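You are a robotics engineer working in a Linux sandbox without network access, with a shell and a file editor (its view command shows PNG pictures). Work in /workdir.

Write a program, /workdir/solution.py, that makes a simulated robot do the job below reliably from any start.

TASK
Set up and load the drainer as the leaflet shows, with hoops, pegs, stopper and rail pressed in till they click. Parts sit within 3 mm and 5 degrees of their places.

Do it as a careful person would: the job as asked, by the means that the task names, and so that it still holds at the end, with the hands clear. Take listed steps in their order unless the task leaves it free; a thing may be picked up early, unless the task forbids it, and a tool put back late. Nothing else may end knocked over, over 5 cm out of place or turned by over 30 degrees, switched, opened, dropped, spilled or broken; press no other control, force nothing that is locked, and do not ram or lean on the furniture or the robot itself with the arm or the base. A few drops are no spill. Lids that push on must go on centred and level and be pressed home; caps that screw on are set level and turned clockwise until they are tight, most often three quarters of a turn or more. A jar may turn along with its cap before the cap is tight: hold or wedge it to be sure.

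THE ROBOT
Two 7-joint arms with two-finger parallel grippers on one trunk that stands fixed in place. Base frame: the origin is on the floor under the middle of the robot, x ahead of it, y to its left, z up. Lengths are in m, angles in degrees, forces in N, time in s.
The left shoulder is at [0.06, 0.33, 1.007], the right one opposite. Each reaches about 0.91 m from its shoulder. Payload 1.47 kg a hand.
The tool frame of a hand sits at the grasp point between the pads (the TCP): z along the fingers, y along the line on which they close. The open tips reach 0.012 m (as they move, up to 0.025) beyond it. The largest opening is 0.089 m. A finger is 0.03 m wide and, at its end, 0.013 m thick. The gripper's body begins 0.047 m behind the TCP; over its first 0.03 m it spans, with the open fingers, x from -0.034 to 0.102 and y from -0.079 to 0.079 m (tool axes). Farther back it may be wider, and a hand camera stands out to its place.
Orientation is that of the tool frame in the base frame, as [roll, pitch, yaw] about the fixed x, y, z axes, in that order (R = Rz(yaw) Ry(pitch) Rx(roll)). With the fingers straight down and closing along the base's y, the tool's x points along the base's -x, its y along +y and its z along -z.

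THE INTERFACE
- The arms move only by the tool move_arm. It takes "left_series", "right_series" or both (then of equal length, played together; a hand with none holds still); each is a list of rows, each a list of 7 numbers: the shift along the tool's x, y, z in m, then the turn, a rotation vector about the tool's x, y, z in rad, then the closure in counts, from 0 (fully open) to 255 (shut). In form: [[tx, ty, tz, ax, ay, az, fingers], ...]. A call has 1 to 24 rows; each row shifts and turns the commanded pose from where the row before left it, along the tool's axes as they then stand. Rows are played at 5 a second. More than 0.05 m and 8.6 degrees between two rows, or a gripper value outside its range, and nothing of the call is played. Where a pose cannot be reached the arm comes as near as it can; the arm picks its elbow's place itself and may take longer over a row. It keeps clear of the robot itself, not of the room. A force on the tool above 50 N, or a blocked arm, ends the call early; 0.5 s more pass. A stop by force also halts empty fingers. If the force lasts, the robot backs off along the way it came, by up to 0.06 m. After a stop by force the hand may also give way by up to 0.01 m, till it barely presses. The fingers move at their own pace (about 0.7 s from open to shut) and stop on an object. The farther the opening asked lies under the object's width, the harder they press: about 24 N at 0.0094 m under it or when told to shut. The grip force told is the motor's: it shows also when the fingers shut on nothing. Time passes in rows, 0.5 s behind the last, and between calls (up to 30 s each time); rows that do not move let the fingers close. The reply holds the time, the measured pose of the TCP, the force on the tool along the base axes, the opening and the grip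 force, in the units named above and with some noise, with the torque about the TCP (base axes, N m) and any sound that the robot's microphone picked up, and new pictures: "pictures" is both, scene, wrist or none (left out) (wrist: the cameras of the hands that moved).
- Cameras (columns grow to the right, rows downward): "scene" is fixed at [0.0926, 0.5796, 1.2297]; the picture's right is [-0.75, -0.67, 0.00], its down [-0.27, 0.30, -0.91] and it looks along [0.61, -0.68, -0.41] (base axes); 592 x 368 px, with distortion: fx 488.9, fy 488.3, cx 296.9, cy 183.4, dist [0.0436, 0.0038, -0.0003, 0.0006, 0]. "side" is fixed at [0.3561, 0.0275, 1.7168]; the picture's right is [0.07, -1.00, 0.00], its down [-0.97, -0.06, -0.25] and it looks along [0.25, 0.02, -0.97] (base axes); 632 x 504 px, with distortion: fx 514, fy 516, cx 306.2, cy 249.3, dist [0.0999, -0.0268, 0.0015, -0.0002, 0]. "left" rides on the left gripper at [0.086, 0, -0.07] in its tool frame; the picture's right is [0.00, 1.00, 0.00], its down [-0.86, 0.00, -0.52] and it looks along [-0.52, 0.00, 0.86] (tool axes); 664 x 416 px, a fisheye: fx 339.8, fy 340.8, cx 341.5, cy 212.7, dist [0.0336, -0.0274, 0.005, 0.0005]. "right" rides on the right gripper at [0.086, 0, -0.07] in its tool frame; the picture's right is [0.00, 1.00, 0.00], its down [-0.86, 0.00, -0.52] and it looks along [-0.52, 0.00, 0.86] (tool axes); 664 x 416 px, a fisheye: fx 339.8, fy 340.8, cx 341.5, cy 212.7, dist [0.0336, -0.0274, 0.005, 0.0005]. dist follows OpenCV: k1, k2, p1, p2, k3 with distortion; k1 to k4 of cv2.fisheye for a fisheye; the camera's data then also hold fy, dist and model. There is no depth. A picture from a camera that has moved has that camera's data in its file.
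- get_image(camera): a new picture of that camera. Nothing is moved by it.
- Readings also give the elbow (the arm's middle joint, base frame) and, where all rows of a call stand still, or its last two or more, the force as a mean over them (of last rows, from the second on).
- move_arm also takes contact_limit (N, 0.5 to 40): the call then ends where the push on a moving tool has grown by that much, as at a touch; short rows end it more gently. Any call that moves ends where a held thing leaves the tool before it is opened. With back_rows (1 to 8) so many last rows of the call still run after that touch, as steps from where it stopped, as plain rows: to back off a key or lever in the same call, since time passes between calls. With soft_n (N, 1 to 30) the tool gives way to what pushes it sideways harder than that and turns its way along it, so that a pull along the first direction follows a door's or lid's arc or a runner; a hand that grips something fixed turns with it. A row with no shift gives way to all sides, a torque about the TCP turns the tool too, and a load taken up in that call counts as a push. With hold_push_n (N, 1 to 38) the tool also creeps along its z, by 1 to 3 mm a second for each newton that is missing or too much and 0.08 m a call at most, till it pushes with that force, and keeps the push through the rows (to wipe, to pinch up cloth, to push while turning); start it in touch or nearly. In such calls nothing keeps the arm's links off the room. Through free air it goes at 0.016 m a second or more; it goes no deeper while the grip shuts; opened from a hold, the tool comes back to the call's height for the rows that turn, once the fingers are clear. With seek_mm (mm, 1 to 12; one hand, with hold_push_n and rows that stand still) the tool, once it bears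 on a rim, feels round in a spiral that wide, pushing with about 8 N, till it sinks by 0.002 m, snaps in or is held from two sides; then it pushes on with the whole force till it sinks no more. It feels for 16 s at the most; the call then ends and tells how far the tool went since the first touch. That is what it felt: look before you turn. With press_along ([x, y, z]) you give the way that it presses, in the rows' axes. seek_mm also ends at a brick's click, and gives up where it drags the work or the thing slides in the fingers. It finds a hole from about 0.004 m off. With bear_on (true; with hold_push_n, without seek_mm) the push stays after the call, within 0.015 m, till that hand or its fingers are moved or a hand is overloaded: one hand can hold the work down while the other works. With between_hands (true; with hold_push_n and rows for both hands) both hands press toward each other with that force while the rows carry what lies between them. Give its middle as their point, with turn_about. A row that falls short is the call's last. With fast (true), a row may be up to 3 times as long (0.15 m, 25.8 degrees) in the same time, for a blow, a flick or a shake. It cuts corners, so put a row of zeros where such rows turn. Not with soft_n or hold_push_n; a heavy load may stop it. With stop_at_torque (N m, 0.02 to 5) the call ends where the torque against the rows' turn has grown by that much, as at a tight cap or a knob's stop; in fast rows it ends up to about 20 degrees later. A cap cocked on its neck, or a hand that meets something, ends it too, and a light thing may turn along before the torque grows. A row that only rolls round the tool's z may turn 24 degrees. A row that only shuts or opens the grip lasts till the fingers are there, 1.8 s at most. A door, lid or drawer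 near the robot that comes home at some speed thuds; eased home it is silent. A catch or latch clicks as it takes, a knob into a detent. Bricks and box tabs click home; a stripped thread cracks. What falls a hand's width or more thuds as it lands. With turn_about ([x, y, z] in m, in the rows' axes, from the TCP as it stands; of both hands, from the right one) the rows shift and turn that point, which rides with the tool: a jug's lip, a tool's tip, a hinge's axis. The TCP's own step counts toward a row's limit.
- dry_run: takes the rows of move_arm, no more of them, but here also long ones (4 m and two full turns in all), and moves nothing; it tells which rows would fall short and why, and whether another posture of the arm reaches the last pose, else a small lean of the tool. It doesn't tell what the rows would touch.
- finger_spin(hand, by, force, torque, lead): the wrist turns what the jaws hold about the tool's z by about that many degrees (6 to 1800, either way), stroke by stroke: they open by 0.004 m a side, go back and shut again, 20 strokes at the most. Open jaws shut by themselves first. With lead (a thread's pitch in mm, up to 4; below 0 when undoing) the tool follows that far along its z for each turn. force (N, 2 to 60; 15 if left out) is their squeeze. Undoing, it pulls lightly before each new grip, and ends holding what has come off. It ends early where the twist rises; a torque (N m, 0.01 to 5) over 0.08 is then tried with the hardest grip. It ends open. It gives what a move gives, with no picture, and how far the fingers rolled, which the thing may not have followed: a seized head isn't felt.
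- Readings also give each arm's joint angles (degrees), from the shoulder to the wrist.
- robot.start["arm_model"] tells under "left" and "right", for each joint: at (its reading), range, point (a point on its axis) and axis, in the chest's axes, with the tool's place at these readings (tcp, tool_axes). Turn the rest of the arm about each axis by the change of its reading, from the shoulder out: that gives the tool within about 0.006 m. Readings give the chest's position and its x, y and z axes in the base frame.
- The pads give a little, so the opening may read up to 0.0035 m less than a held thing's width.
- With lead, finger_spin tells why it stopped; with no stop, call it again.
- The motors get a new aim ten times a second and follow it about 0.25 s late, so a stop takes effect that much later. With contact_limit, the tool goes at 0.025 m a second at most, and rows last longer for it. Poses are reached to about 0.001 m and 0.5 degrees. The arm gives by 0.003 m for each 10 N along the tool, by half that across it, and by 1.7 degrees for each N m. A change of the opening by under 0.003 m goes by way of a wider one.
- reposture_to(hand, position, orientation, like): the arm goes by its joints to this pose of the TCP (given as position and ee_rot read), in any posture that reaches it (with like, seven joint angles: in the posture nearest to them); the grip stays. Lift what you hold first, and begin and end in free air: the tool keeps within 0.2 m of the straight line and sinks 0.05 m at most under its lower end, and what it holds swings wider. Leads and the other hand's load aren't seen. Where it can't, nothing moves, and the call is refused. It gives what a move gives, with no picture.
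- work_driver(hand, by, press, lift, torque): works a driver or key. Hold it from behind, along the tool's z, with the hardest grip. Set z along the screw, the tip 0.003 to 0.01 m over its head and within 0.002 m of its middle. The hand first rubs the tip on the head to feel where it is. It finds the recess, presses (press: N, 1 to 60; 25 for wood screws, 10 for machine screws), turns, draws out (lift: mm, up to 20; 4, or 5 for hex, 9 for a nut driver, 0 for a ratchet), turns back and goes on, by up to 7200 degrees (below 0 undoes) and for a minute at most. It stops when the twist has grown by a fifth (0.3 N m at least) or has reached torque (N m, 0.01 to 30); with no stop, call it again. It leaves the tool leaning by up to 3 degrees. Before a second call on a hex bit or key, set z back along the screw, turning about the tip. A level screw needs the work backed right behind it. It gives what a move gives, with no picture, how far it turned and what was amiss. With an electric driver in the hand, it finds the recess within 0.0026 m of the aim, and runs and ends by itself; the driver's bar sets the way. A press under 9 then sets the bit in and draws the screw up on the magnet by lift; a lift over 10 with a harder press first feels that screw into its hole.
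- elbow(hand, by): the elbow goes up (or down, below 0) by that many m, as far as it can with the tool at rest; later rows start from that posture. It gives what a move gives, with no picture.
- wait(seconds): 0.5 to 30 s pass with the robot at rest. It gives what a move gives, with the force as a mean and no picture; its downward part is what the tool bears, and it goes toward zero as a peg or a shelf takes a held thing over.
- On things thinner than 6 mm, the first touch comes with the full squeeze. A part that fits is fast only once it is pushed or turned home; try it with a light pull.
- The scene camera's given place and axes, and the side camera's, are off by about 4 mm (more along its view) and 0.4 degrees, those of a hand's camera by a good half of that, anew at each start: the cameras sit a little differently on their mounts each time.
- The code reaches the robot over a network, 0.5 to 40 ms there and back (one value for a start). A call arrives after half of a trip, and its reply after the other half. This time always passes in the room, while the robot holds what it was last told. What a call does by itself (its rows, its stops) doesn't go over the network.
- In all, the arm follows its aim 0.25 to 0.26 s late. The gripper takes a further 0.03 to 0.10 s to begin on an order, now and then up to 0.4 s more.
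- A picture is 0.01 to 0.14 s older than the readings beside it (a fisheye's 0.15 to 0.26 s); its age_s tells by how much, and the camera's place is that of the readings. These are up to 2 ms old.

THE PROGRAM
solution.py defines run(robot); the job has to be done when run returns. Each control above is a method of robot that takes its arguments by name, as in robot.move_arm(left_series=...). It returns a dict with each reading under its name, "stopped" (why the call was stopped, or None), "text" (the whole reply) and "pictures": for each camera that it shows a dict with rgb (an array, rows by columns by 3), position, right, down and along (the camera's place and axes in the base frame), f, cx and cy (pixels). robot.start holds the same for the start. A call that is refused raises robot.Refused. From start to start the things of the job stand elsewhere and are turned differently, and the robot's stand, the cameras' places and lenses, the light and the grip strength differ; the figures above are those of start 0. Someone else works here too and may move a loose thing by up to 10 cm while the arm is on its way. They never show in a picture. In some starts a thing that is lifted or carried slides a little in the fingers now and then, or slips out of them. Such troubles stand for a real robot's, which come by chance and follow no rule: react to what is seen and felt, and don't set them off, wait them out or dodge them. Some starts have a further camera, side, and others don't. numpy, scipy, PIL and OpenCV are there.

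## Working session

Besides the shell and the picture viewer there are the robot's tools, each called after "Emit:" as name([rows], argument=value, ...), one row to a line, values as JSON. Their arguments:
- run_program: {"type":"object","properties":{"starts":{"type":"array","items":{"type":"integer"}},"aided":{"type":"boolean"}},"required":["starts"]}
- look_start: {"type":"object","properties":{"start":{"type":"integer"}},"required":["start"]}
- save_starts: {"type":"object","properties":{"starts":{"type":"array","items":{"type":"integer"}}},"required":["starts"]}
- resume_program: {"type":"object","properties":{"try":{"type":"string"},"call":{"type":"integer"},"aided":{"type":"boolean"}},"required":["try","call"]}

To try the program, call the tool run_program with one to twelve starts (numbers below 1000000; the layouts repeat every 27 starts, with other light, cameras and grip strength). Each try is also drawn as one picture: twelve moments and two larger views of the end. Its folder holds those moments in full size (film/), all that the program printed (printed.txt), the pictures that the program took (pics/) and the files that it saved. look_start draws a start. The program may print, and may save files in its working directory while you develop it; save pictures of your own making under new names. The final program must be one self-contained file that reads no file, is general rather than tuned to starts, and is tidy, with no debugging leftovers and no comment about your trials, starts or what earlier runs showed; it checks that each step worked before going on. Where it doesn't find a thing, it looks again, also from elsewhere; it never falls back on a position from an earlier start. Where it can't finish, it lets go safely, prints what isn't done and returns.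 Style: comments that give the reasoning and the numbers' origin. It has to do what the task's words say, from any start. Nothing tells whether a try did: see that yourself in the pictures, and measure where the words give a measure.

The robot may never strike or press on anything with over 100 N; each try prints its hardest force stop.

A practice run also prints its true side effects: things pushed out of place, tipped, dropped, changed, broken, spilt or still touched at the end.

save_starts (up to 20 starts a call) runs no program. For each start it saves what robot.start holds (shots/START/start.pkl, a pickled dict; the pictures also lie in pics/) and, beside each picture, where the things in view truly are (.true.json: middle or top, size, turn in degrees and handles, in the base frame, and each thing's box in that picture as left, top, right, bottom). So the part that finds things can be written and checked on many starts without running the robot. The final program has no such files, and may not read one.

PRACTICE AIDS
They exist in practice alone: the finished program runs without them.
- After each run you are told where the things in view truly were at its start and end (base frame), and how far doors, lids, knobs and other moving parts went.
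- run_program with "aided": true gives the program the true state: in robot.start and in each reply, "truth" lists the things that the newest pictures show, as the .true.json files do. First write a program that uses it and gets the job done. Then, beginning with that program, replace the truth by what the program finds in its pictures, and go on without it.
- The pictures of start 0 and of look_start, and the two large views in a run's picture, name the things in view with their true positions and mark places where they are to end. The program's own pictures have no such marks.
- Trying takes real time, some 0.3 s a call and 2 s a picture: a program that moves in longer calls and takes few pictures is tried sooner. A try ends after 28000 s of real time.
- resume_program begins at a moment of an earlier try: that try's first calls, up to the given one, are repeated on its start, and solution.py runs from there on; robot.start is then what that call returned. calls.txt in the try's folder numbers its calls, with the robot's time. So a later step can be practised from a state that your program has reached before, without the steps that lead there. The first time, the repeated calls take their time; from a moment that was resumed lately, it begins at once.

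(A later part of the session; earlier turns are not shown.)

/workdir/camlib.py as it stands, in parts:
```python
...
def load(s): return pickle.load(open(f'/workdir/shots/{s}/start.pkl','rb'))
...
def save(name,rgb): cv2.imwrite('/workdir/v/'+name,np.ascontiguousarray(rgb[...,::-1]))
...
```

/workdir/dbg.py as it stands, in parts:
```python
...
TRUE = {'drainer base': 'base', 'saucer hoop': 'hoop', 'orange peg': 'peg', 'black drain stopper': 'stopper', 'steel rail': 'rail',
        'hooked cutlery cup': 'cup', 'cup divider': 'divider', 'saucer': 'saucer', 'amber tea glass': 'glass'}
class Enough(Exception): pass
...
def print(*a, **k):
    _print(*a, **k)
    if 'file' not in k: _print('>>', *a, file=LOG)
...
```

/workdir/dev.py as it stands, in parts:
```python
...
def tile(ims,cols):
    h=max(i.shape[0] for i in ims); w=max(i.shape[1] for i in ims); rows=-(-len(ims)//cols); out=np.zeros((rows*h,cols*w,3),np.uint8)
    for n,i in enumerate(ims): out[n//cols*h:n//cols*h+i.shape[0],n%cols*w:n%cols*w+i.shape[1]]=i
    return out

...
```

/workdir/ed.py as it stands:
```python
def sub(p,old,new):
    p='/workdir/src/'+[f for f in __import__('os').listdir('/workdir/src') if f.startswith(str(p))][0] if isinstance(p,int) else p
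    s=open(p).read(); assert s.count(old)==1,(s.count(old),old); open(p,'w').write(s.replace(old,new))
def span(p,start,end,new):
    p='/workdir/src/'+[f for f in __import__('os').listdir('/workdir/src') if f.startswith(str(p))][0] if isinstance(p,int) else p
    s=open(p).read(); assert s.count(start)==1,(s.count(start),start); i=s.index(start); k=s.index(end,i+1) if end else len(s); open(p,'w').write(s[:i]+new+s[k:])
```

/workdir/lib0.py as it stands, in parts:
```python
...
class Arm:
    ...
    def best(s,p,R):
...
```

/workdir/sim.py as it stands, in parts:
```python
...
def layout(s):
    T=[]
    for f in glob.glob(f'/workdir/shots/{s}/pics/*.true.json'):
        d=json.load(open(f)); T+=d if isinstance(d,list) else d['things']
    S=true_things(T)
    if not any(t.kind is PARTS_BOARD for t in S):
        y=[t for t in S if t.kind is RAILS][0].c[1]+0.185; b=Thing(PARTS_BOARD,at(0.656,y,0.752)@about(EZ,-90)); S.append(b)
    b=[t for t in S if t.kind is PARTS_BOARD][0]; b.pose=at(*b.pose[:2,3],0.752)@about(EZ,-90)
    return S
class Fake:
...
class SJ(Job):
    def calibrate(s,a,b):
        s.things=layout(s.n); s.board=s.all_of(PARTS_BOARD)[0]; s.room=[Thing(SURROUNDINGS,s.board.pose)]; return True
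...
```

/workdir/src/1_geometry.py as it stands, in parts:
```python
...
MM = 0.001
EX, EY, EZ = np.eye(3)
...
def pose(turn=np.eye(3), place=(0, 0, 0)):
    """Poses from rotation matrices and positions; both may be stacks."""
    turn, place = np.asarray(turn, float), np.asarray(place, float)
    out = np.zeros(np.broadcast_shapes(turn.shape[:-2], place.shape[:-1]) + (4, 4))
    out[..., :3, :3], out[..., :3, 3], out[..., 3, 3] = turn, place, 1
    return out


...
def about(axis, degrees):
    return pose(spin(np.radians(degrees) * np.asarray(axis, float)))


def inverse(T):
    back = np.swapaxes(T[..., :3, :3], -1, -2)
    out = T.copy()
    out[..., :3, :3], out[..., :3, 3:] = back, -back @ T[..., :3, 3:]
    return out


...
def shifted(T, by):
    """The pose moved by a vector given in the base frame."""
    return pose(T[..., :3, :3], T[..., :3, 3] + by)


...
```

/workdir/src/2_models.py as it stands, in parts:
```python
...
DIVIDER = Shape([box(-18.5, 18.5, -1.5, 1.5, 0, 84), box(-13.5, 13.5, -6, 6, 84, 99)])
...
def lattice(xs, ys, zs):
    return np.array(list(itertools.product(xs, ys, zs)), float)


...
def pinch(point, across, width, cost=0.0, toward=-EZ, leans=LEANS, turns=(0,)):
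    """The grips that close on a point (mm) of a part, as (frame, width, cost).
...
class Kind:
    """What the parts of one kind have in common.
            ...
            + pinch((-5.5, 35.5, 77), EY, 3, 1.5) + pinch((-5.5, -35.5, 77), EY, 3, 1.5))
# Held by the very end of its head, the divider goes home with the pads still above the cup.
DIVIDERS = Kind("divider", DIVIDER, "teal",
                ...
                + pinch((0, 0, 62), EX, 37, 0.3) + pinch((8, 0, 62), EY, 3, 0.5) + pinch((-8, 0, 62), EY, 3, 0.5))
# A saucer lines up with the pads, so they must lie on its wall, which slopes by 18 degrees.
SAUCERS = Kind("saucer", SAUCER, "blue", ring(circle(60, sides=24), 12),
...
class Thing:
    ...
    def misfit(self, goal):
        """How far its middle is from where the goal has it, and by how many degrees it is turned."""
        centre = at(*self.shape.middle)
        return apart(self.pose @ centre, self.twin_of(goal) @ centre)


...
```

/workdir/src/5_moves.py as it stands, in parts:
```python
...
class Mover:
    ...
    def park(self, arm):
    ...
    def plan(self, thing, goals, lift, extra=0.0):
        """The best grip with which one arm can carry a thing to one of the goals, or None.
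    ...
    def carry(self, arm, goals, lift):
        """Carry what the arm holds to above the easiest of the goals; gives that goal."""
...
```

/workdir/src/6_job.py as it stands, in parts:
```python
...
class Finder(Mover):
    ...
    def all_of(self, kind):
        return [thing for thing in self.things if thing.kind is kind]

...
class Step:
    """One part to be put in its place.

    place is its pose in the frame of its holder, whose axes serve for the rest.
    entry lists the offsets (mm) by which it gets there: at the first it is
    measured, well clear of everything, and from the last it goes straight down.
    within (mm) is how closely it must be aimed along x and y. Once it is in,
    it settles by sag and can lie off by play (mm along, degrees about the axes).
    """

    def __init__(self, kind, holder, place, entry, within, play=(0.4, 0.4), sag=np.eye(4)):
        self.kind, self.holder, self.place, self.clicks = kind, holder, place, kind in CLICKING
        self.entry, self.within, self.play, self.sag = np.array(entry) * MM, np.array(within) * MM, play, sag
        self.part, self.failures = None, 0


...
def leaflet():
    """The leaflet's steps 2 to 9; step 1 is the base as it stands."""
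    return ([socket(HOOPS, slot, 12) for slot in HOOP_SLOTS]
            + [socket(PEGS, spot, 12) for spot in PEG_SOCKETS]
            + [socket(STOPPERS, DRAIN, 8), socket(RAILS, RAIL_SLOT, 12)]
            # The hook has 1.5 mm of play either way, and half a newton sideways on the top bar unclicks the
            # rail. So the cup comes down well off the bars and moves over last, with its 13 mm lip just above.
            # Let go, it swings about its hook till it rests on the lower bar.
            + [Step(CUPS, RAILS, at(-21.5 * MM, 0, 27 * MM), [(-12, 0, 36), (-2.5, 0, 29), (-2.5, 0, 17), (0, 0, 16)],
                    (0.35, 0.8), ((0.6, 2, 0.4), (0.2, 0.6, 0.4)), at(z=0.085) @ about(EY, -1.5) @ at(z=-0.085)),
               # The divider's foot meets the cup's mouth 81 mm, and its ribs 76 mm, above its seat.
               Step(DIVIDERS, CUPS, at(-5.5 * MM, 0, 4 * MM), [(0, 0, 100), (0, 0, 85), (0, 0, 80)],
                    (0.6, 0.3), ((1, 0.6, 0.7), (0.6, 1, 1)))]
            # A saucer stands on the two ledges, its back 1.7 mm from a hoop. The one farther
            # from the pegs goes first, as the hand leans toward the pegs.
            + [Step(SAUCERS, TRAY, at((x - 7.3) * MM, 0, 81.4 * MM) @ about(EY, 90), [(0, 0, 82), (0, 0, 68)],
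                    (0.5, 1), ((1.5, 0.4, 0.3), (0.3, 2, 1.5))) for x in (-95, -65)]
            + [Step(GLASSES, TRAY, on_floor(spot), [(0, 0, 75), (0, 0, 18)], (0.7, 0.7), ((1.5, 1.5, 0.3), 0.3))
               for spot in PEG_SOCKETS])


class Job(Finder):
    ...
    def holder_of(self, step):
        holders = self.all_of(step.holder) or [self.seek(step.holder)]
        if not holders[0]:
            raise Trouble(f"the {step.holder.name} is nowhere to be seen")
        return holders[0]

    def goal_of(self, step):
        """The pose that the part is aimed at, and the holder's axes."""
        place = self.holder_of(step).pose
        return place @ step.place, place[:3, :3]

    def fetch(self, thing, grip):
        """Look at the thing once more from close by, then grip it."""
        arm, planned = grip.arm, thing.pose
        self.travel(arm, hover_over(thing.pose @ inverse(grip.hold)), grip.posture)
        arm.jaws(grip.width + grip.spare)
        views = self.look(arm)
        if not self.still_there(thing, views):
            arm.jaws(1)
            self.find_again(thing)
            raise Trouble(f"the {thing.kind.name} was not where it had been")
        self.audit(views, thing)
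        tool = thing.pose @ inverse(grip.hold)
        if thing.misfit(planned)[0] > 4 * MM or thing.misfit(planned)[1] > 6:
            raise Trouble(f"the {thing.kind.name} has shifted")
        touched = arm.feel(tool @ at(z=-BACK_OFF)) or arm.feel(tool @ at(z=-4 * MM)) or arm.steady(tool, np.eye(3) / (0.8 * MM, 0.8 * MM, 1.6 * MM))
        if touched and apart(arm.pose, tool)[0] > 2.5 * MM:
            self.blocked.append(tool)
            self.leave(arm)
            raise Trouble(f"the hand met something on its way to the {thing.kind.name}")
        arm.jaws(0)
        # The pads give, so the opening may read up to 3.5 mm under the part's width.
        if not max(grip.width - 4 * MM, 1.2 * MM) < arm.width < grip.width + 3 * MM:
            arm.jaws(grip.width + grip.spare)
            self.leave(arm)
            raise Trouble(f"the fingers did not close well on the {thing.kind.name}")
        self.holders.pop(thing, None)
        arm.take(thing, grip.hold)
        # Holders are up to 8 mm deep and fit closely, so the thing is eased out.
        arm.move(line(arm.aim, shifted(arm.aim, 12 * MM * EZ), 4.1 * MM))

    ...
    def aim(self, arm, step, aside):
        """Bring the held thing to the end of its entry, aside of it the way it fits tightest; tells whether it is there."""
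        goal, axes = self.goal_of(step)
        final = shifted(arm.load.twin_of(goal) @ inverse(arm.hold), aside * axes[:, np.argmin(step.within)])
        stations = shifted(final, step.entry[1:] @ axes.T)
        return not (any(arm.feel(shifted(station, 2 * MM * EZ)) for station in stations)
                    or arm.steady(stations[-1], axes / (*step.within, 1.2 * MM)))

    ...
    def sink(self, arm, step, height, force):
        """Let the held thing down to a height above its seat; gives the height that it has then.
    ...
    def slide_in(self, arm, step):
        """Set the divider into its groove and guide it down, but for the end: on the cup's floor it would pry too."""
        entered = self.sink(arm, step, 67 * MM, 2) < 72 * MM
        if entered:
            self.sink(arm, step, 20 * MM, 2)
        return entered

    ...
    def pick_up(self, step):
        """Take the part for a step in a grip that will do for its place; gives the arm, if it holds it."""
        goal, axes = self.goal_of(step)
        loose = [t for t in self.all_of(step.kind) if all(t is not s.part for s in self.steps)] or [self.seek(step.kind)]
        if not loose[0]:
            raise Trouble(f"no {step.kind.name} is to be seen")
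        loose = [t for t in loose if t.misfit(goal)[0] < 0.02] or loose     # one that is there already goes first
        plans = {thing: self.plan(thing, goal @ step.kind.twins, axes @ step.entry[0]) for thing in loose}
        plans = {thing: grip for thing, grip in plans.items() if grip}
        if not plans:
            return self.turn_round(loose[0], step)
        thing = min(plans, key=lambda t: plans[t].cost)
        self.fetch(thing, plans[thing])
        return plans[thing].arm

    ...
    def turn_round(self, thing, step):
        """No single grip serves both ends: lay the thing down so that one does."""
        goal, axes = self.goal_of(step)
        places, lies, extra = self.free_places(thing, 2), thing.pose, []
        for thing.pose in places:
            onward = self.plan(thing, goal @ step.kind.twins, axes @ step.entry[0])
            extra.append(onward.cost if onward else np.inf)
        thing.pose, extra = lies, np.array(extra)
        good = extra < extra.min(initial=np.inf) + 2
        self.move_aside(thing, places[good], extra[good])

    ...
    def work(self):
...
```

```bash
cd /workdir && cat > t30.py <<'EOF'
from sim import *
def upto(n,k):
    r=Fake(n); j=SJ(r); r.job=j; j.n=n; j.costs=[]; j.calibrate(0,0)
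    for st in j.steps[:k]:
        t=[t for t in j.all_of(st.kind) if t not in j.holders][0]; t.pose=j.goal_of(st)[0]; st.part=t; j.holders[t]=j.holder_of(st)
    return j
if __name__=='__main__':
  for n in map(int,sys.argv[2:]):
    k=int(sys.argv[1]); j=upto(n,k); st=j.steps[k]; goal,axes=j.goal_of(st); t=[t for t in j.all_of(st.kind) if t not in j.holders][0]
    t0=time.time(); g=j.plan(t,goal@st.kind.twins,axes@st.entry[0])
    print(n,'lies',t.middle,'head',t.pose[:3,2],'goal',goal[:3,3],'|',g and '%s %.1f w%.0f+%.0f z%s -> %s'%(g.arm.side,g.cost,g.width*1e3,g.spare*1e3,(t.pose@inverse(g.hold))[:3,2],(goal@inverse(g.hold))[:3,2]),'%.0fs'%(time.time()-t0),flush=True)
EOF
export OMP_NUM_THREADS=1 OPENBLAS_NUM_THREADS=1; (timeout 500 python3 -u t30.py 8 $(seq 0 13) > /tmp/a.txt 2>&1 & timeout 500 python3 -u t30.py 8 $(seq 14 26) > /tmp/b.txt 2>&1; wait); cat /tmp/a.txt /tmp/b.txt
```

```text
0 lies [ 0.59 -0.14  0.76] head [ 0.42 -0.91  0.05] goal [ 0.72 -0.1   0.79] | right 4.8 w27+12 z[-0.05  0.11 -0.99] -> [-0.98 -0.   -0.17] 2s
1 lies [ 0.57 -0.3   0.76] head [ 1.   -0.07  0.05] goal [ 0.72 -0.2   0.79] | None 1s
2 lies [ 0.6  -0.17  0.76] head [-0.05  1.    0.05] goal [ 0.72 -0.05  0.79] | right 4.7 w27+12 z[ 0.01 -0.12 -0.99] -> [-0.98 -0.   -0.17] 2s
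3 lies [ 0.65 -0.19  0.76] head [ 0.36 -0.93  0.05] goal [ 0.72 -0.05  0.79] | right 4.9 w27+12 z[-0.04  0.11 -0.99] -> [-0.98 -0.   -0.17] 1s
4 lies [ 0.79 -0.34  0.76] head [-0.56 -0.83  0.07] goal [ 0.72 -0.15  0.79] | None 1s
5 lies [ 0.54 -0.33  0.76] head [ 0.82 -0.57  0.05] goal [ 0.72 -0.15  0.79] | right 7.7 w27+12 z[-0.1   0.07 -0.99] -> [-0.98 -0.   -0.17] 2s
6 lies [ 0.57 -0.32  0.76] head [-0.82 -0.57  0.05] goal [ 0.72 -0.1   0.79] | right 4.8 w27+12 z[ 0.1   0.07 -0.99] -> [-0.98 -0.   -0.17] 2s
7 lies [ 0.57 -0.17  0.76] head [ 0.89 -0.45  0.05] goal [ 0.72 -0.1   0.79] | None 1s
8 lies [ 0.75 -0.35  0.76] head [1.   0.02 0.05] goal [ 0.72 -0.15  0.79] | None 0s
9 lies [ 0.58 -0.17  0.76] head [-0.41  0.91  0.05] goal [ 0.72 -0.1   0.79] | left 5.0 w27+12 z[ 0.05 -0.11 -0.99] -> [-0.98 -0.   -0.17] 2s
10 lies [ 0.58 -0.07  0.76] head [-0.48  0.87  0.05] goal [0.72 0.   0.79] | right 4.8 w27+12 z[ 0.06 -0.11 -0.99] -> [-0.98 -0.   -0.17] 2s
11 lies [ 0.65 -0.34  0.76] head [ 0.88 -0.47  0.  ] goal [0.68 0.07 0.79] | None 1s
12 lies [ 0.55 -0.19  0.76] head [-0.98 -0.19  0.05] goal [ 0.72 -0.1   0.79] | right 5.1 w27+12 z[ 0.12  0.02 -0.99] -> [-0.98 -0.   -0.17] 3s
13 lies [ 0.52 -0.41  0.75] head [0.95 0.27 0.12] goal [ 0.72 -0.2   0.79] | None 1s
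14 lies [ 0.59 -0.01  0.76] head [-0.16 -0.99  0.05] goal [0.72 0.   0.79] | right 5.4 w27+12 z[ 0.02  0.12 -0.99] -> [-0.98 -0.   -0.17] 2s
15 lies [ 0.6  -0.26  0.76] head [-0.85 -0.53  0.05] goal [ 0.72 -0.05  0.79] | None 2s
16 lies [ 0.59 -0.21  0.76] head [-0.09  0.99  0.05] goal [ 0.72 -0.1   0.79] | right 4.7 w27+12 z[ 0.01 -0.12 -0.99] -> [-0.98 -0.   -0.17] 2s
17 lies [ 0.54 -0.14  0.76] head [-0.87 -0.5   0.  ] goal [ 0.72 -0.05  0.79] | right 5.3 w27+12 z[ 0.15  0.09 -0.98] -> [-0.98 -0.   -0.17] 2s
18 lies [ 0.58 -0.1   0.76] head [0.68 0.73 0.05] goal [ 0.72 -0.05  0.79] | None 2s
19 lies [ 0.56 -0.3   0.76] head [-0.9  -0.44  0.05] goal [ 0.72 -0.1   0.79] | right 5.3 w27+12 z[ 0.11  0.05 -0.99] -> [-0.98 -0.   -0.17] 2s
20 lies [ 0.58 -0.2   0.76] head [ 0.99 -0.12  0.05] goal [ 0.72 -0.1   0.79] | right 7.9 w27+12 z[-0.03  0.   -1.  ] -> [-1.   -0.   -0.09] 2s
21 lies [ 0.61 -0.2   0.76] head [-0.14  0.99  0.05] goal [ 0.72 -0.1   0.79] | None 3s
22 lies [ 0.54 -0.18  0.76] head [-0.56  0.83  0.05] goal [ 0.72 -0.1   0.79] | left 5.0 w27+12 z[ 0.07 -0.1  -0.99] -> [-0.98 -0.   -0.17] 2s
23 lies [ 0.56 -0.42  0.76] head [0.98 0.21 0.05] goal [ 0.72 -0.2   0.79] | right 9.3 w27+12 z[-0.12 -0.03 -0.99] -> [-0.98 -0.   -0.17] 2s
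24 lies [ 0.62 -0.29  0.76] head [ 0.86 -0.5   0.05] goal [ 0.72 -0.1   0.79] | right 7.5 w27+12 z[-0.03  0.02 -1.  ] -> [-1.   -0.   -0.09] 1s
25 lies [ 0.57 -0.19  0.76] head [0.95 0.31 0.05] goal [ 0.72 -0.1   0.79] | None 2s
26 lies [ 0.55 -0.27  0.76] head [ 0.28 -0.96  0.05] goal [ 0.72 -0.1   0.79] | right 6.5 w27+12 z[-0.03  0.12 -0.99] -> [-0.98 -0.   -0.17] 2s
```

View /workdir/shots/1/pics/000_scene.png

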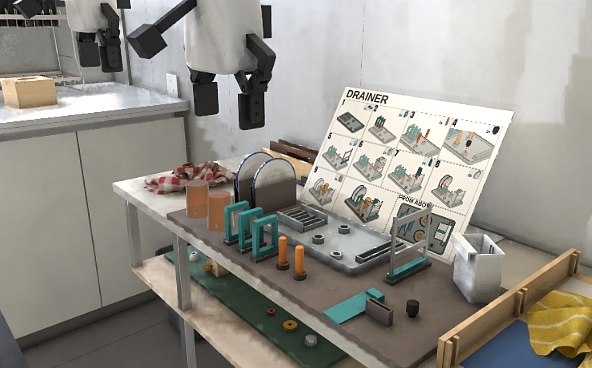

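```bash
cd /workdir && cat > /tmp/e3.py <<'EOF'
import sys; sys.path.insert(0,'/workdir')
from ed import *
span(2,"# Held by the very end of its head","# A saucer lines up","""# The divider lies flat and must end upright. Held at a slant, by the corners of the pads, it spares the wrist
# half of that turn; held square, the pads must keep beyond the plate, which is wider than the head.
DIVIDERS = Kind("divider", DIVIDER, "teal",
                np.vstack([lattice((-13, 13), (0,), (6, 30, 54, 78)), lattice((-8, 8), (0,), (92,))]),
                (about(EX, 87), about(EY, 90)), (0, 180),
                [grip for y, z, lean in ((8.9, 89.2, 45), (6.5, 90, 60), (0, 101.5, 80), (0, 101.5, 85))
                 for grip in pinch((0, y, z), EX, 27, toward=about(EX, -lean)[:3, :3] @ -EZ, leans=(0,), turns=(0, 180))]
                + pinch((0, 0, 92), EX, 27, leans=(-20, 0, 20)) + pinch((0, 0, 92), EY, 12, 0.3)
                + pinch((0, 0, 62), EX, 37, 0.3) + pinch((8, 0, 62), EY, 3, 0.5) + pinch((-8, 0, 62), EY, 3, 0.5))
""")
sub(6,'''    it settles by sag and can lie off by play (mm along, degrees about the axes).
    """

    def __init__(self, kind, holder, place, entry, within, play=(0.4, 0.4), sag=np.eye(4)):''','''    it settles by sag and can lie off by play (mm along, degrees about the axes).
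    It is let go `drop` mm above its seat.
    """

    def __init__(self, kind, holder, place, entry, within, play=(0.4, 0.4), sag=np.eye(4), drop=0):''')
sub(6,'''        self.part, self.failures = None, 0
''','''        self.drop, self.part, self.failures = drop * MM, None, 0
''')
sub(6,'''(0.6, 0.3), ((1, 0.6, 0.7), (0.6, 1, 1)))]''','''(0.6, 0.3), ((1, 0.6, 0.7), (0.6, 1, 1)), drop=20)]''')
sub(6,'''self.sink(arm, step, 20 * MM, 2)''','''self.sink(arm, step, step.drop, 2)''')
sub(6,'''    def fetch(self, thing, grip):''','''    def ends_of(self, step):
        """The poses in which the part may be let go, and the offset from them at which it is measured."""
        goal, axes = self.goal_of(step)
        return shifted(goal, step.drop * EZ) @ step.kind.twins, axes @ step.entry[0] - step.drop * EZ

    def fetch(self, thing, grip):''')
sub(6,'''        goal, axes = self.goal_of(step)
        loose = [t for t in self.all_of''','''        loose = [t for t in self.all_of''')
sub(6,'''t.misfit(goal)[0] < 0.02] or loose     # one that is there already goes first''','''t.misfit(self.goal_of(step)[0])[0] < 0.02] or loose    # one that is there goes first''')
sub(6,'''self.plan(thing, goal @ step.kind.twins, axes @ step.entry[0]) for thing in loose}''','''self.plan(thing, *self.ends_of(step)) for thing in loose}''')
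sub(6,'''            goal, axes = self.goal_of(step)
            self.carry(arm, goal @ step.kind.twins, axes @ step.entry[0])
''','''            self.carry(arm, *self.ends_of(step))
''')
sub(6,'''        goal, axes = self.goal_of(step)
        places, lies''','''        places, lies''')
sub(6,'''self.plan(thing, goal @ step.kind.twins, axes @ step.entry[0])
            extra''','''self.plan(thing, *self.ends_of(step))
            extra''')
sub('t30.py',"j.plan(t,goal@st.kind.twins,axes@st.entry[0])","j.plan(t,*j.ends_of(st))")
EOF
python3 /tmp/e3.py; export OMP_NUM_THREADS=1 OPENBLAS_NUM_THREADS=1; python3 -c "
from dev import *
np.set_printoptions(precision=2,suppress=True)
for f in DIVIDERS.frames[:8]: print(f[:3,3]*1e3,f[:3,2],f[:3,0])
"; (timeout 500 python3 -u t30.py 8 $(seq 0 13) > /tmp/a.txt 2>&1 & timeout 500 python3 -u t30.py 8 $(seq 14 26) > /tmp/b.txt 2>&1; wait); cat /tmp/a.txt /tmp/b.txt
```

```text
[ 0.   8.9 89.2] [ 0.   -0.71 -0.71] [ 0.    0.71 -0.71]
[-0.  -8.9 89.2] [ 0.    0.71 -0.71] [-0.   -0.71 -0.71]
[ 0.   8.9 89.2] [ 0.   -0.71 -0.71] [ 0.   -0.71  0.71]
[-0.  -8.9 89.2] [ 0.    0.71 -0.71] [0.   0.71 0.71]
[ 0.   6.5 90. ] [ 0.   -0.87 -0.5 ] [ 0.    0.5  -0.87]
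[-0.  -6.5 90. ] [ 0.    0.87 -0.5 ] [-0.   -0.5  -0.87]
[ 0.   6.5 90. ] [ 0.   -0.87 -0.5 ] [ 0.   -0.5   0.87]
[-0.  -6.5 90. ] [ 0.    0.87 -0.5 ] [0.   0.5  0.87]
0 lies [ 0.59 -0.14  0.76] head [ 0.42 -0.91  0.05] goal [ 0.72 -0.1   0.79] | right 2.5 w27+12 z[-0.28  0.61 -0.74] -> [-0.71 -0.   -0.71] 1s
1 lies [ 0.57 -0.3   0.76] head [ 1.   -0.07  0.05] goal [ 0.72 -0.2   0.79] | None 1s
2 lies [ 0.6  -0.17  0.76] head [-0.05  1.    0.05] goal [ 0.72 -0.05  0.79] | right 2.5 w27+12 z[ 0.   -0.03 -1.  ] -> [-1.   -0.   -0.09] 1s
3 lies [ 0.65 -0.19  0.76] head [ 0.36 -0.93  0.05] goal [ 0.72 -0.05  0.79] | right 2.6 w27+12 z[-0.24  0.62 -0.74] -> [-0.71 -0.   -0.71] 1s
4 lies [ 0.79 -0.34  0.76] head [-0.56 -0.83  0.07] goal [ 0.72 -0.15  0.79] | None 1s
5 lies [ 0.54 -0.33  0.76] head [ 0.82 -0.57  0.05] goal [ 0.72 -0.15  0.79] | right 4.7 w27+12 z[-0.37  0.26 -0.89] -> [-0.87 -0.   -0.5 ] 1s
6 lies [ 0.57 -0.32  0.76] head [-0.82 -0.57  0.05] goal [ 0.72 -0.1   0.79] | right 2.8 w27+12 z[ 0.1   0.07 -0.99] -> [-0.98 -0.   -0.17] 0s
7 lies [ 0.57 -0.17  0.76] head [ 0.89 -0.45  0.05] goal [ 0.72 -0.1   0.79] | right 2.8 w27+12 z[-0.4   0.21 -0.89] -> [-0.87 -0.   -0.5 ] 1s
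8 lies [ 0.75 -0.35  0.76] head [1.   0.02 0.05] goal [ 0.72 -0.15  0.79] | None 0s
9 lies [ 0.58 -0.17  0.76] head [-0.41  0.91  0.05] goal [ 0.72 -0.1   0.79] | left 2.3 w27+12 z[ 0.18 -0.41 -0.89] -> [-0.87 -0.   -0.5 ] 1s
10 lies [ 0.58 -0.07  0.76] head [-0.48  0.87  0.05] goal [0.72 0.   0.79] | left 2.5 w27+12 z[ 0.32 -0.59 -0.74] -> [-0.71 -0.   -0.71] 1s
11 lies [ 0.65 -0.34  0.76] head [ 0.88 -0.47  0.  ] goal [0.68 0.07 0.79] | None 1s
12 lies [ 0.55 -0.19  0.76] head [-0.98 -0.19  0.05] goal [ 0.72 -0.1   0.79] | left 2.1 w27+12 z[ 0.66  0.13 -0.74] -> [-0.71 -0.   -0.71] 1s
13 lies [ 0.52 -0.41  0.75] head [0.95 0.27 0.12] goal [ 0.72 -0.2   0.79] | None 1s
14 lies [ 0.59 -0.01  0.76] head [-0.16 -0.99  0.05] goal [0.72 0.   0.79] | right 2.7 w27+12 z[ 0.1   0.66 -0.74] -> [-0.71 -0.   -0.71] 1s
15 lies [ 0.6  -0.26  0.76] head [-0.85 -0.53  0.05] goal [ 0.72 -0.05  0.79] | None 1s
16 lies [ 0.59 -0.21  0.76] head [-0.09  0.99  0.05] goal [ 0.72 -0.1   0.79] | right 2.7 w27+12 z[ 0.01 -0.12 -0.99] -> [-0.98 -0.   -0.17] 1s
17 lies [ 0.54 -0.14  0.76] head [-0.87 -0.5   0.  ] goal [ 0.72 -0.05  0.79] | left 2.1 w27+12 z[ 0.61  0.35 -0.71] -> [-0.71 -0.   -0.71] 1s
18 lies [ 0.58 -0.1   0.76] head [0.68 0.73 0.05] goal [ 0.72 -0.05  0.79] | None 1s
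19 lies [ 0.56 -0.3   0.76] head [-0.9  -0.44  0.05] goal [ 0.72 -0.1   0.79] | right 2.6 w27+12 z[ 0.41  0.2  -0.89] -> [-0.87 -0.   -0.5 ] 0s
20 lies [ 0.58 -0.2   0.76] head [ 0.99 -0.12  0.05] goal [ 0.72 -0.1   0.79] | right 5.4 w27+12 z[-0.03  0.   -1.  ] -> [-1.   -0.   -0.09] 1s
21 lies [ 0.61 -0.2   0.76] head [-0.14  0.99  0.05] goal [ 0.72 -0.1   0.79] | None 2s
22 lies [ 0.54 -0.18  0.76] head [-0.56  0.83  0.05] goal [ 0.72 -0.1   0.79] | left 2.3 w27+12 z[ 0.25 -0.38 -0.89] -> [-0.87 -0.   -0.5 ] 1s
23 lies [ 0.56 -0.42  0.76] head [0.98 0.21 0.05] goal [ 0.72 -0.2   0.79] | right 6.7 w27+12 z[-0.44 -0.09 -0.89] -> [-0.87 -0.   -0.5 ] 1s
24 lies [ 0.62 -0.29  0.76] head [ 0.86 -0.5   0.05] goal [ 0.72 -0.1   0.79] | right 5.1 w27+12 z[-0.03  0.02 -1.  ] -> [-1.   -0.   -0.09] 1s
25 lies [ 0.57 -0.19  0.76] head [0.95 0.31 0.05] goal [ 0.72 -0.1   0.79] | None 1s
26 lies [ 0.55 -0.27  0.76] head [ 0.28 -0.96  0.05] goal [ 0.72 -0.1   0.79] | right 2.8 w27+12 z[-0.18  0.64 -0.74] -> [-0.71 -0.   -0.71] 1s
```

```bash
cd /workdir && cat > t31.py <<'EOF'
from t30 import *
import sim
sim.V=True
k=int(sys.argv[1])
for n in map(int,sys.argv[2:]):
    j=upto(n,k); j.survey=lambda:None; j.steps[:]=j.steps[:k+1]; j.review=lambda:None; t0=time.time()
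    for a in j.arms: j.park(a)
    old=j.lay_down
    def ld(arm,places): 
        t=arm.load; print('   lay',j.note); old(arm,places); print('     at',t.middle,t.pose[:3,2])
    j.lay_down=ld
    j.steps[k].failures=6
    j.work(); print(n,bool(j.steps[k].part),'cpu %.0f'%(time.time()-t0),flush=True)
EOF
export OMP_NUM_THREADS=1 OPENBLAS_NUM_THREADS=1; (timeout 560 python3 -u t31.py 8 1 4 8 11 13 > /tmp/a.txt 2>&1 & timeout 560 python3 -u t31.py 8 15 18 21 25 > /tmp/b.txt 2>&1; wait); cat /tmp/a.txt /tmp/b.txt | cut -c1-250
```

```text
   lay divider right cost 4.4 w27+12 tool z[-0.03  0.   -1.  ] x[ 1.   -0.07 -0.04] q[ 19  33 -19 104  14  48  -3]
Traceback (most recent call last):
  File "/workdir/t31.py", line 13, in <module>
    j.work(); print(n,bool(j.steps[k].part),'cpu %.0f'%(time.time()-t0),flush=True)
    ~~~~~~^^
  File "sol", line 1942, in work
  File "sol", line 1877, in do
  File "sol", line 1847, in pick_up
  File "sol", line 1889, in turn_round
  File "sol", line 1896, in move_aside
  File "/workdir/t31.py", line 10, in ld
    t=arm.load; print('   lay',j.note); old(arm,places); print('     at',t.middle,t.pose[:3,2])
                                        ~~~^^^^^^^^^^^^
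  File "sol", line 1910, in lay_down
  File "sol", line 928, in play
  File "sol", line 928, in <genexpr>
  File "sol", line 910, in command
  File "/workdir/sim.py", line 33, in move_arm
    if contact_limit in(2.5,2) and s.left(h)<0.0005: stop='touch'; break
                                   ~~~~~~^^^
  File "/workdir/sim.py", line 43, in left
    def left(s,h): A=s.job.arms[h=='right']; return s.job.height_left(A,s.job.cur)
                                                                        ^^^^^^^^^
AttributeError: 'SJ' object has no attribute 'cur'
divider: no grip on the divider is within reach
divider: no grip on the divider is within reach
15 False cpu 115
   lay divider right cost 7.3 w37+12 tool z[ 0.04  0.04 -1.  ] x[0.68 0.73 0.05] q[ 35  32 -11 105  11  41 -30]
Traceback (most recent call last):
  File "/workdir/t31.py", line 13, in <module>
    j.work(); print(n,bool(j.steps[k].part),'cpu %.0f'%(time.time()-t0),flush=True)
    ~~~~~~^^
  File "sol", line 1942, in work
  File "sol", line 1877, in do
  File "sol", line 1847, in pick_up
  File "sol", line 1889, in turn_round
  File "sol", line 1896, in move_aside
  File "/workdir/t31.py", line 10, in ld
    t=arm.load; print('   lay',j.note); old(arm,places); print('     at',t.middle,t.pose[:3,2])
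                                        ~~~^^^^^^^^^^^^
  File "sol", line 1910, in lay_down
  File "sol", line 928, in play
  File "sol", line 928, in <genexpr>
  File "sol", line 910, in command
  File "/workdir/sim.py", line 33, in move_arm
    if contact_limit in(2.5,2) and s.left(h)<0.0005: stop='touch'; break
                                   ~~~~~~^^^
  File "/workdir/sim.py", line 43, in left
    def left(s,h): A=s.job.arms[h=='right']; return s.job.height_left(A,s.job.cur)
                                                                        ^^^^^^^^^
AttributeError: 'SJ' object has no attribute 'cur'
```

```bash
cd /workdir && sed -i 's/if contact_limit in(2.5,2) and s.left(h)<0.0005/if contact_limit in(2.5,2) and s.left(h)<0.0005/; s/def left(s,h): A=s.job.arms\[h==.right.\]; return s.job.height_left(A,s.job.cur)/def left(s,h): A=s.job.arms[h=="right"]; return s.job.height_left(A,s.job.cur) if "lay_down" not in [f.name for f in __import__("traceback").extract_stack()] else apply(A.load.pose,A.load.shape.corners)[:,2].min()-0.752/' sim.py && cat > t32.py <<'EOF'
from t30 import *
ims=[]
for n in (1,4,8,11,13,15,18,21,25):
    j=upto(n,0); t=j.all_of(DIVIDERS)[0]
    f=f'/workdir/shots/{n}/pics/'; best=None
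    for p in glob.glob(f+'*.true.json'):
        d=json.load(open(p)); d=d if isinstance(d,list) else d['things']
        for e in d:
            if e['name']=='cup divider':
                b=e['box']; sz=(b[2]-b[0])*(b[3]-b[1])
                if best is None or sz>best[0]: best=(sz,p,b)
    im=cv2.imread(best[1].replace('.true.json','.png'))[...,::-1]; b=best[2]; c=(int((b[0]+b[2])/2),int((b[1]+b[3])/2))
    im=cv2.copyMakeBorder(im,60,60,60,60,0)[c[1]:c[1]+120,c[0]:c[0]+120]; im=cv2.resize(im,None,fx=3,fy=3,interpolation=cv2.INTER_CUBIC); cv2.putText(im,str(n),(5,25),0,0.8,(255,255,0),2); ims.append(im)
save('a.png',tile(ims,3))
EOF
python3 t32.py
```

```text
Traceback (most recent call last):
  File "/workdir/t32.py", line 10, in <module>
    b=e['box']; sz=(b[2]-b[0])*(b[3]-b[1])
      ~^^^^^^^
KeyError: 'box'
```

View /workdir/v/a.png

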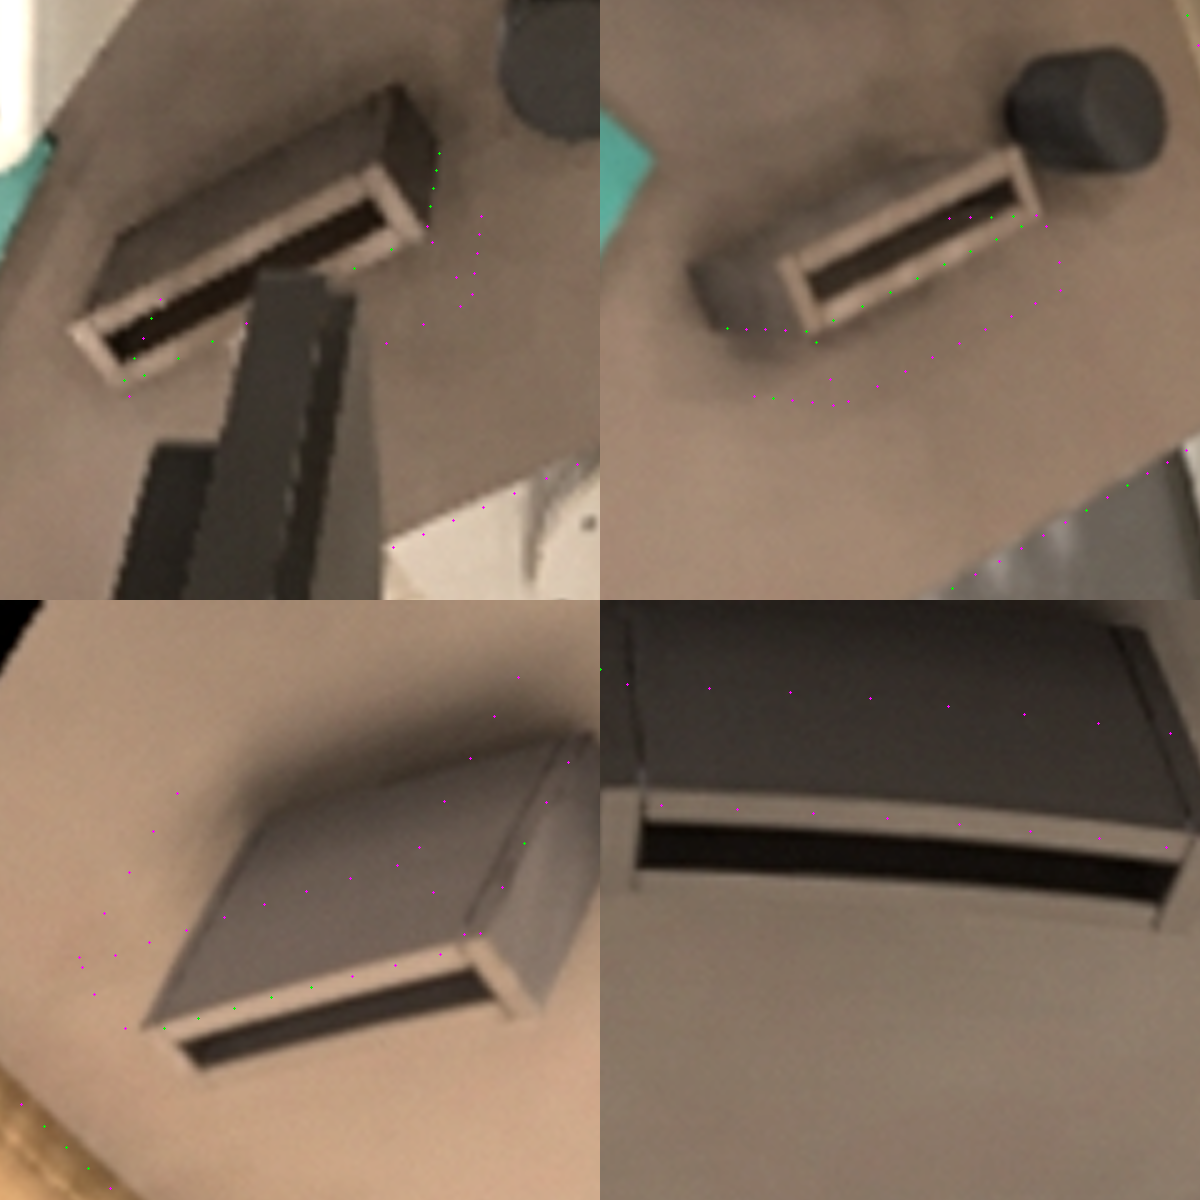

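```bash
cd /workdir && python3 -c "
import json,glob
for p in glob.glob('shots/15/pics/*.true.json'):
    d=json.load(open(p)); d=d if isinstance(d,list) else d['things']
    print(p,[e for e in d if e['name']=='cup divider'])
"
```

```text
shots/15/pics/000_side.true.json [{'name': 'cup divider', 'centre': [0.601, -0.261, 0.756], 'size': [0.037, 0.012, 0.099], 'yaw': -58.0, 'tilt': 87, 'foot_top_z': [0.747, 0.765], 'box': [463, 260, 479, 273]}]
shots/15/pics/000_scene.true.json [{'name': 'cup divider', 'centre': [0.601, -0.261, 0.756], 'size': [0.037, 0.012, 0.099], 'yaw': -58.0, 'tilt': 87, 'foot_top_z': [0.747, 0.765], 'box': [354, 282, 400, 322]}]
shots/15/pics/000_right.true.json [{'name': 'cup divider', 'centre': [0.601, -0.261, 0.756], 'size': [0.037, 0.012, 0.099], 'yaw': -58.0, 'tilt': 87, 'foot_top_z': [0.747, 0.765], 'box': [250, 194, 310, 255]}]
shots/15/pics/000_left.true.json [{'name': 'cup divider', 'centre': [0.601, -0.261, 0.756], 'size': [0.037, 0.012, 0.099], 'yaw': -58.0, 'tilt': 87, 'foot_top_z': [0.747, 0.765], 'box': [6, 187, 52, 244]}]
```

```bash
cd /workdir && sed -i "s/if e\['name'\]=='cup divider':/if e['name']=='cup divider' and 'box' in e and ('scene' in p or 'right' in p):/" t32.py && python3 t32.py
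```

```text
(no output)
```

View /workdir/v/a.png

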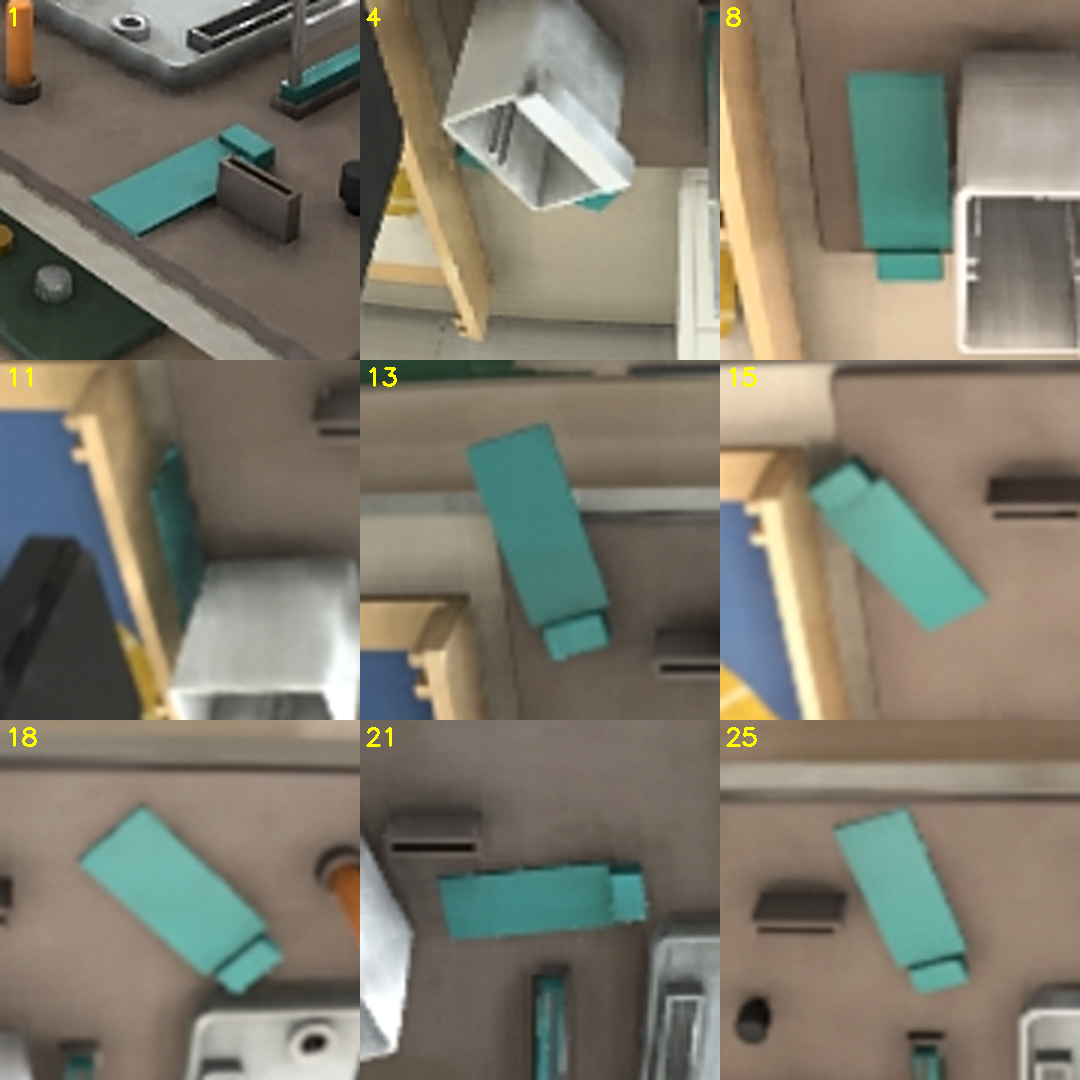

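```bash
cd /workdir && cat > /tmp/e4.py <<'EOF'
import sys; sys.path.insert(0,'/workdir')
from ed import *
sub(2,"""                + pinch((0, 0, 62), EX, 37, 0.3) + pinch((8, 0, 62), EY, 3, 0.5) + pinch((-8, 0, 62), EY, 3, 0.5))""",
"""                + [grip for z in (40, 50, 62) for grip in pinch((0, 0, z), EX, 37, 0.3, leans=(-105, -87, -70, 70, 87, 105))]
                + pinch((8, 0, 62), EY, 3, 0.5) + pinch((-8, 0, 62), EY, 3, 0.5))""")
EOF
python3 /tmp/e4.py; export OMP_NUM_THREADS=1 OPENBLAS_NUM_THREADS=1; (timeout 560 python3 -u t31.py 8 1 4 8 13 > /tmp/a.txt 2>&1 & timeout 560 python3 -u t31.py 8 15 18 21 25 > /tmp/b.txt 2>&1; wait); cat /tmp/a.txt /tmp/b.txt | cut -c1-250
```

```text
   lay divider right cost 4.4 w27+12 tool z[-0.03  0.   -1.  ] x[ 1.   -0.07 -0.04] q[ 19  33 -19 104  14  48  -3]
     at [ 0.66 -0.36  0.76] [ 1.   -0.    0.05]
   divider right cost 2.7 w27+12 tool z[-0.03  0.   -1.  ] x[ 1.   -0.   -0.03] q[  9  50 -18  75  15  60 -11] -> z [ 1.    0.   -0.09] x [ 0.09 -0.    1.  ] [ 65  47 -55 127  16 -54  30] obs 2 [0.05 0.28 0.11] 0.92 t73 rep 2
1 True cpu 49
divider: no grip on the divider is within reach
divider: no grip on the divider is within reach
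4 False cpu 101
   lay divider right cost 7.5 w37+12 tool z[-0.  0. -1.] x[ 1.    0.02 -0.  ] q[ 10  59 -22  59  21  65 -11]
     at [ 0.66 -0.31  0.76] [ 1.   -0.    0.05]
   divider right cost 2.6 w27+12 tool z[-0.04  0.   -1.  ] x[ 1.   -0.   -0.04] q[ 17  50 -23  75  20  61  -9] -> z [ 1.    0.   -0.09] x [0.09 0.   1.  ] [ 71  50 -55 124  25 -48  27] obs 2 [0.05 0.28 0.11] 0.92 t73 rep 2
8 True cpu 52
divider: no grip on the divider is within reach
divider: no grip on the divider is within reach
13 False cpu 117
   lay divider right cost 7.4 w37+12 tool z[-0.  0. -1.] x[ 0.85  0.53 -0.  ] q[ 27  30 -22 110  16  43 -35]
     at [ 0.66 -0.22  0.76] [-0.5  -0.86  0.05]
   divider right cost 3.2 w27+12 tool z[ 0.23  0.39 -0.89] x[0.45 0.77 0.45] q[  5  28  -3 114  49  32 -98] -> z [ 0.87  0.   -0.5 ] x [-0.5   0.   -0.87] [ 39  21 -15 103 -90  18 -72] obs 2 [0.05 0.28 0.11] 0.92 t78 rep 1
15 True cpu 56
   lay divider right cost 6.8 w37+12 tool z[-0. -0. -1.] x[ 0.68  0.73 -0.  ] q[ 34  34 -11 101   8  46 -28]
     at [ 0.66 -0.21  0.76] [0.86 0.5  0.05]
   divider right cost 2.4 w27+12 tool z[-0.03 -0.02 -1.  ] x[ 0.87  0.5  -0.04] q[ 22  51 -15  72  12  61 -24] -> z [ 1.    0.   -0.09] x [ 0.09 -0.    1.  ] [ 65  48 -34 106  50 -46  -6] obs 2 [0.05 0.28 0.11] 0.92 t64 rep 0
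18 True cpu 59
   lay divider right cost 6.6 w37+12 tool z[ 0. -0. -1.] x[ 0.14 -0.99  0.  ] q[ 21  32  -7 103   5  45  94]
     at [ 0.58 -0.17  0.76] [-0.    1.    0.05]
   divider left cost 2.2 w27+12 tool z[ 0.   -0.67 -0.74] x[-0.   -0.74  0.67] q[  25   43   12   94   57   33 -105] -> z [ 0.71 -0.   -0.71] x [-0.71 -0.   -0.71] [  50   37  -16   77  -33   35 -118] obs 2 [ 0.05 -0.28  0.11] 0.92 t81 rep 2
21 True cpu 59
   lay divider right cost 7.3 w37+7 tool z[-0. -0. -1.] x[ 0.95  0.31 -0.  ] q[ 17  27  -2 112   1  41  -4]
     at [ 0.66 -0.27  0.76] [1.   0.   0.05]
   divider right cost 2.5 w27+12 tool z[-0.04 -0.   -1.  ] x[ 1.    0.   -0.04] q[10 49 -6 74  5 59  3] -> z [ 1.    0.   -0.09] x [0.09 0.   1.  ] [ 65  46 -39 115  39 -48   6] obs 2 [0.05 0.28 0.11] 0.92 t72 rep 2
25 True cpu 52
```

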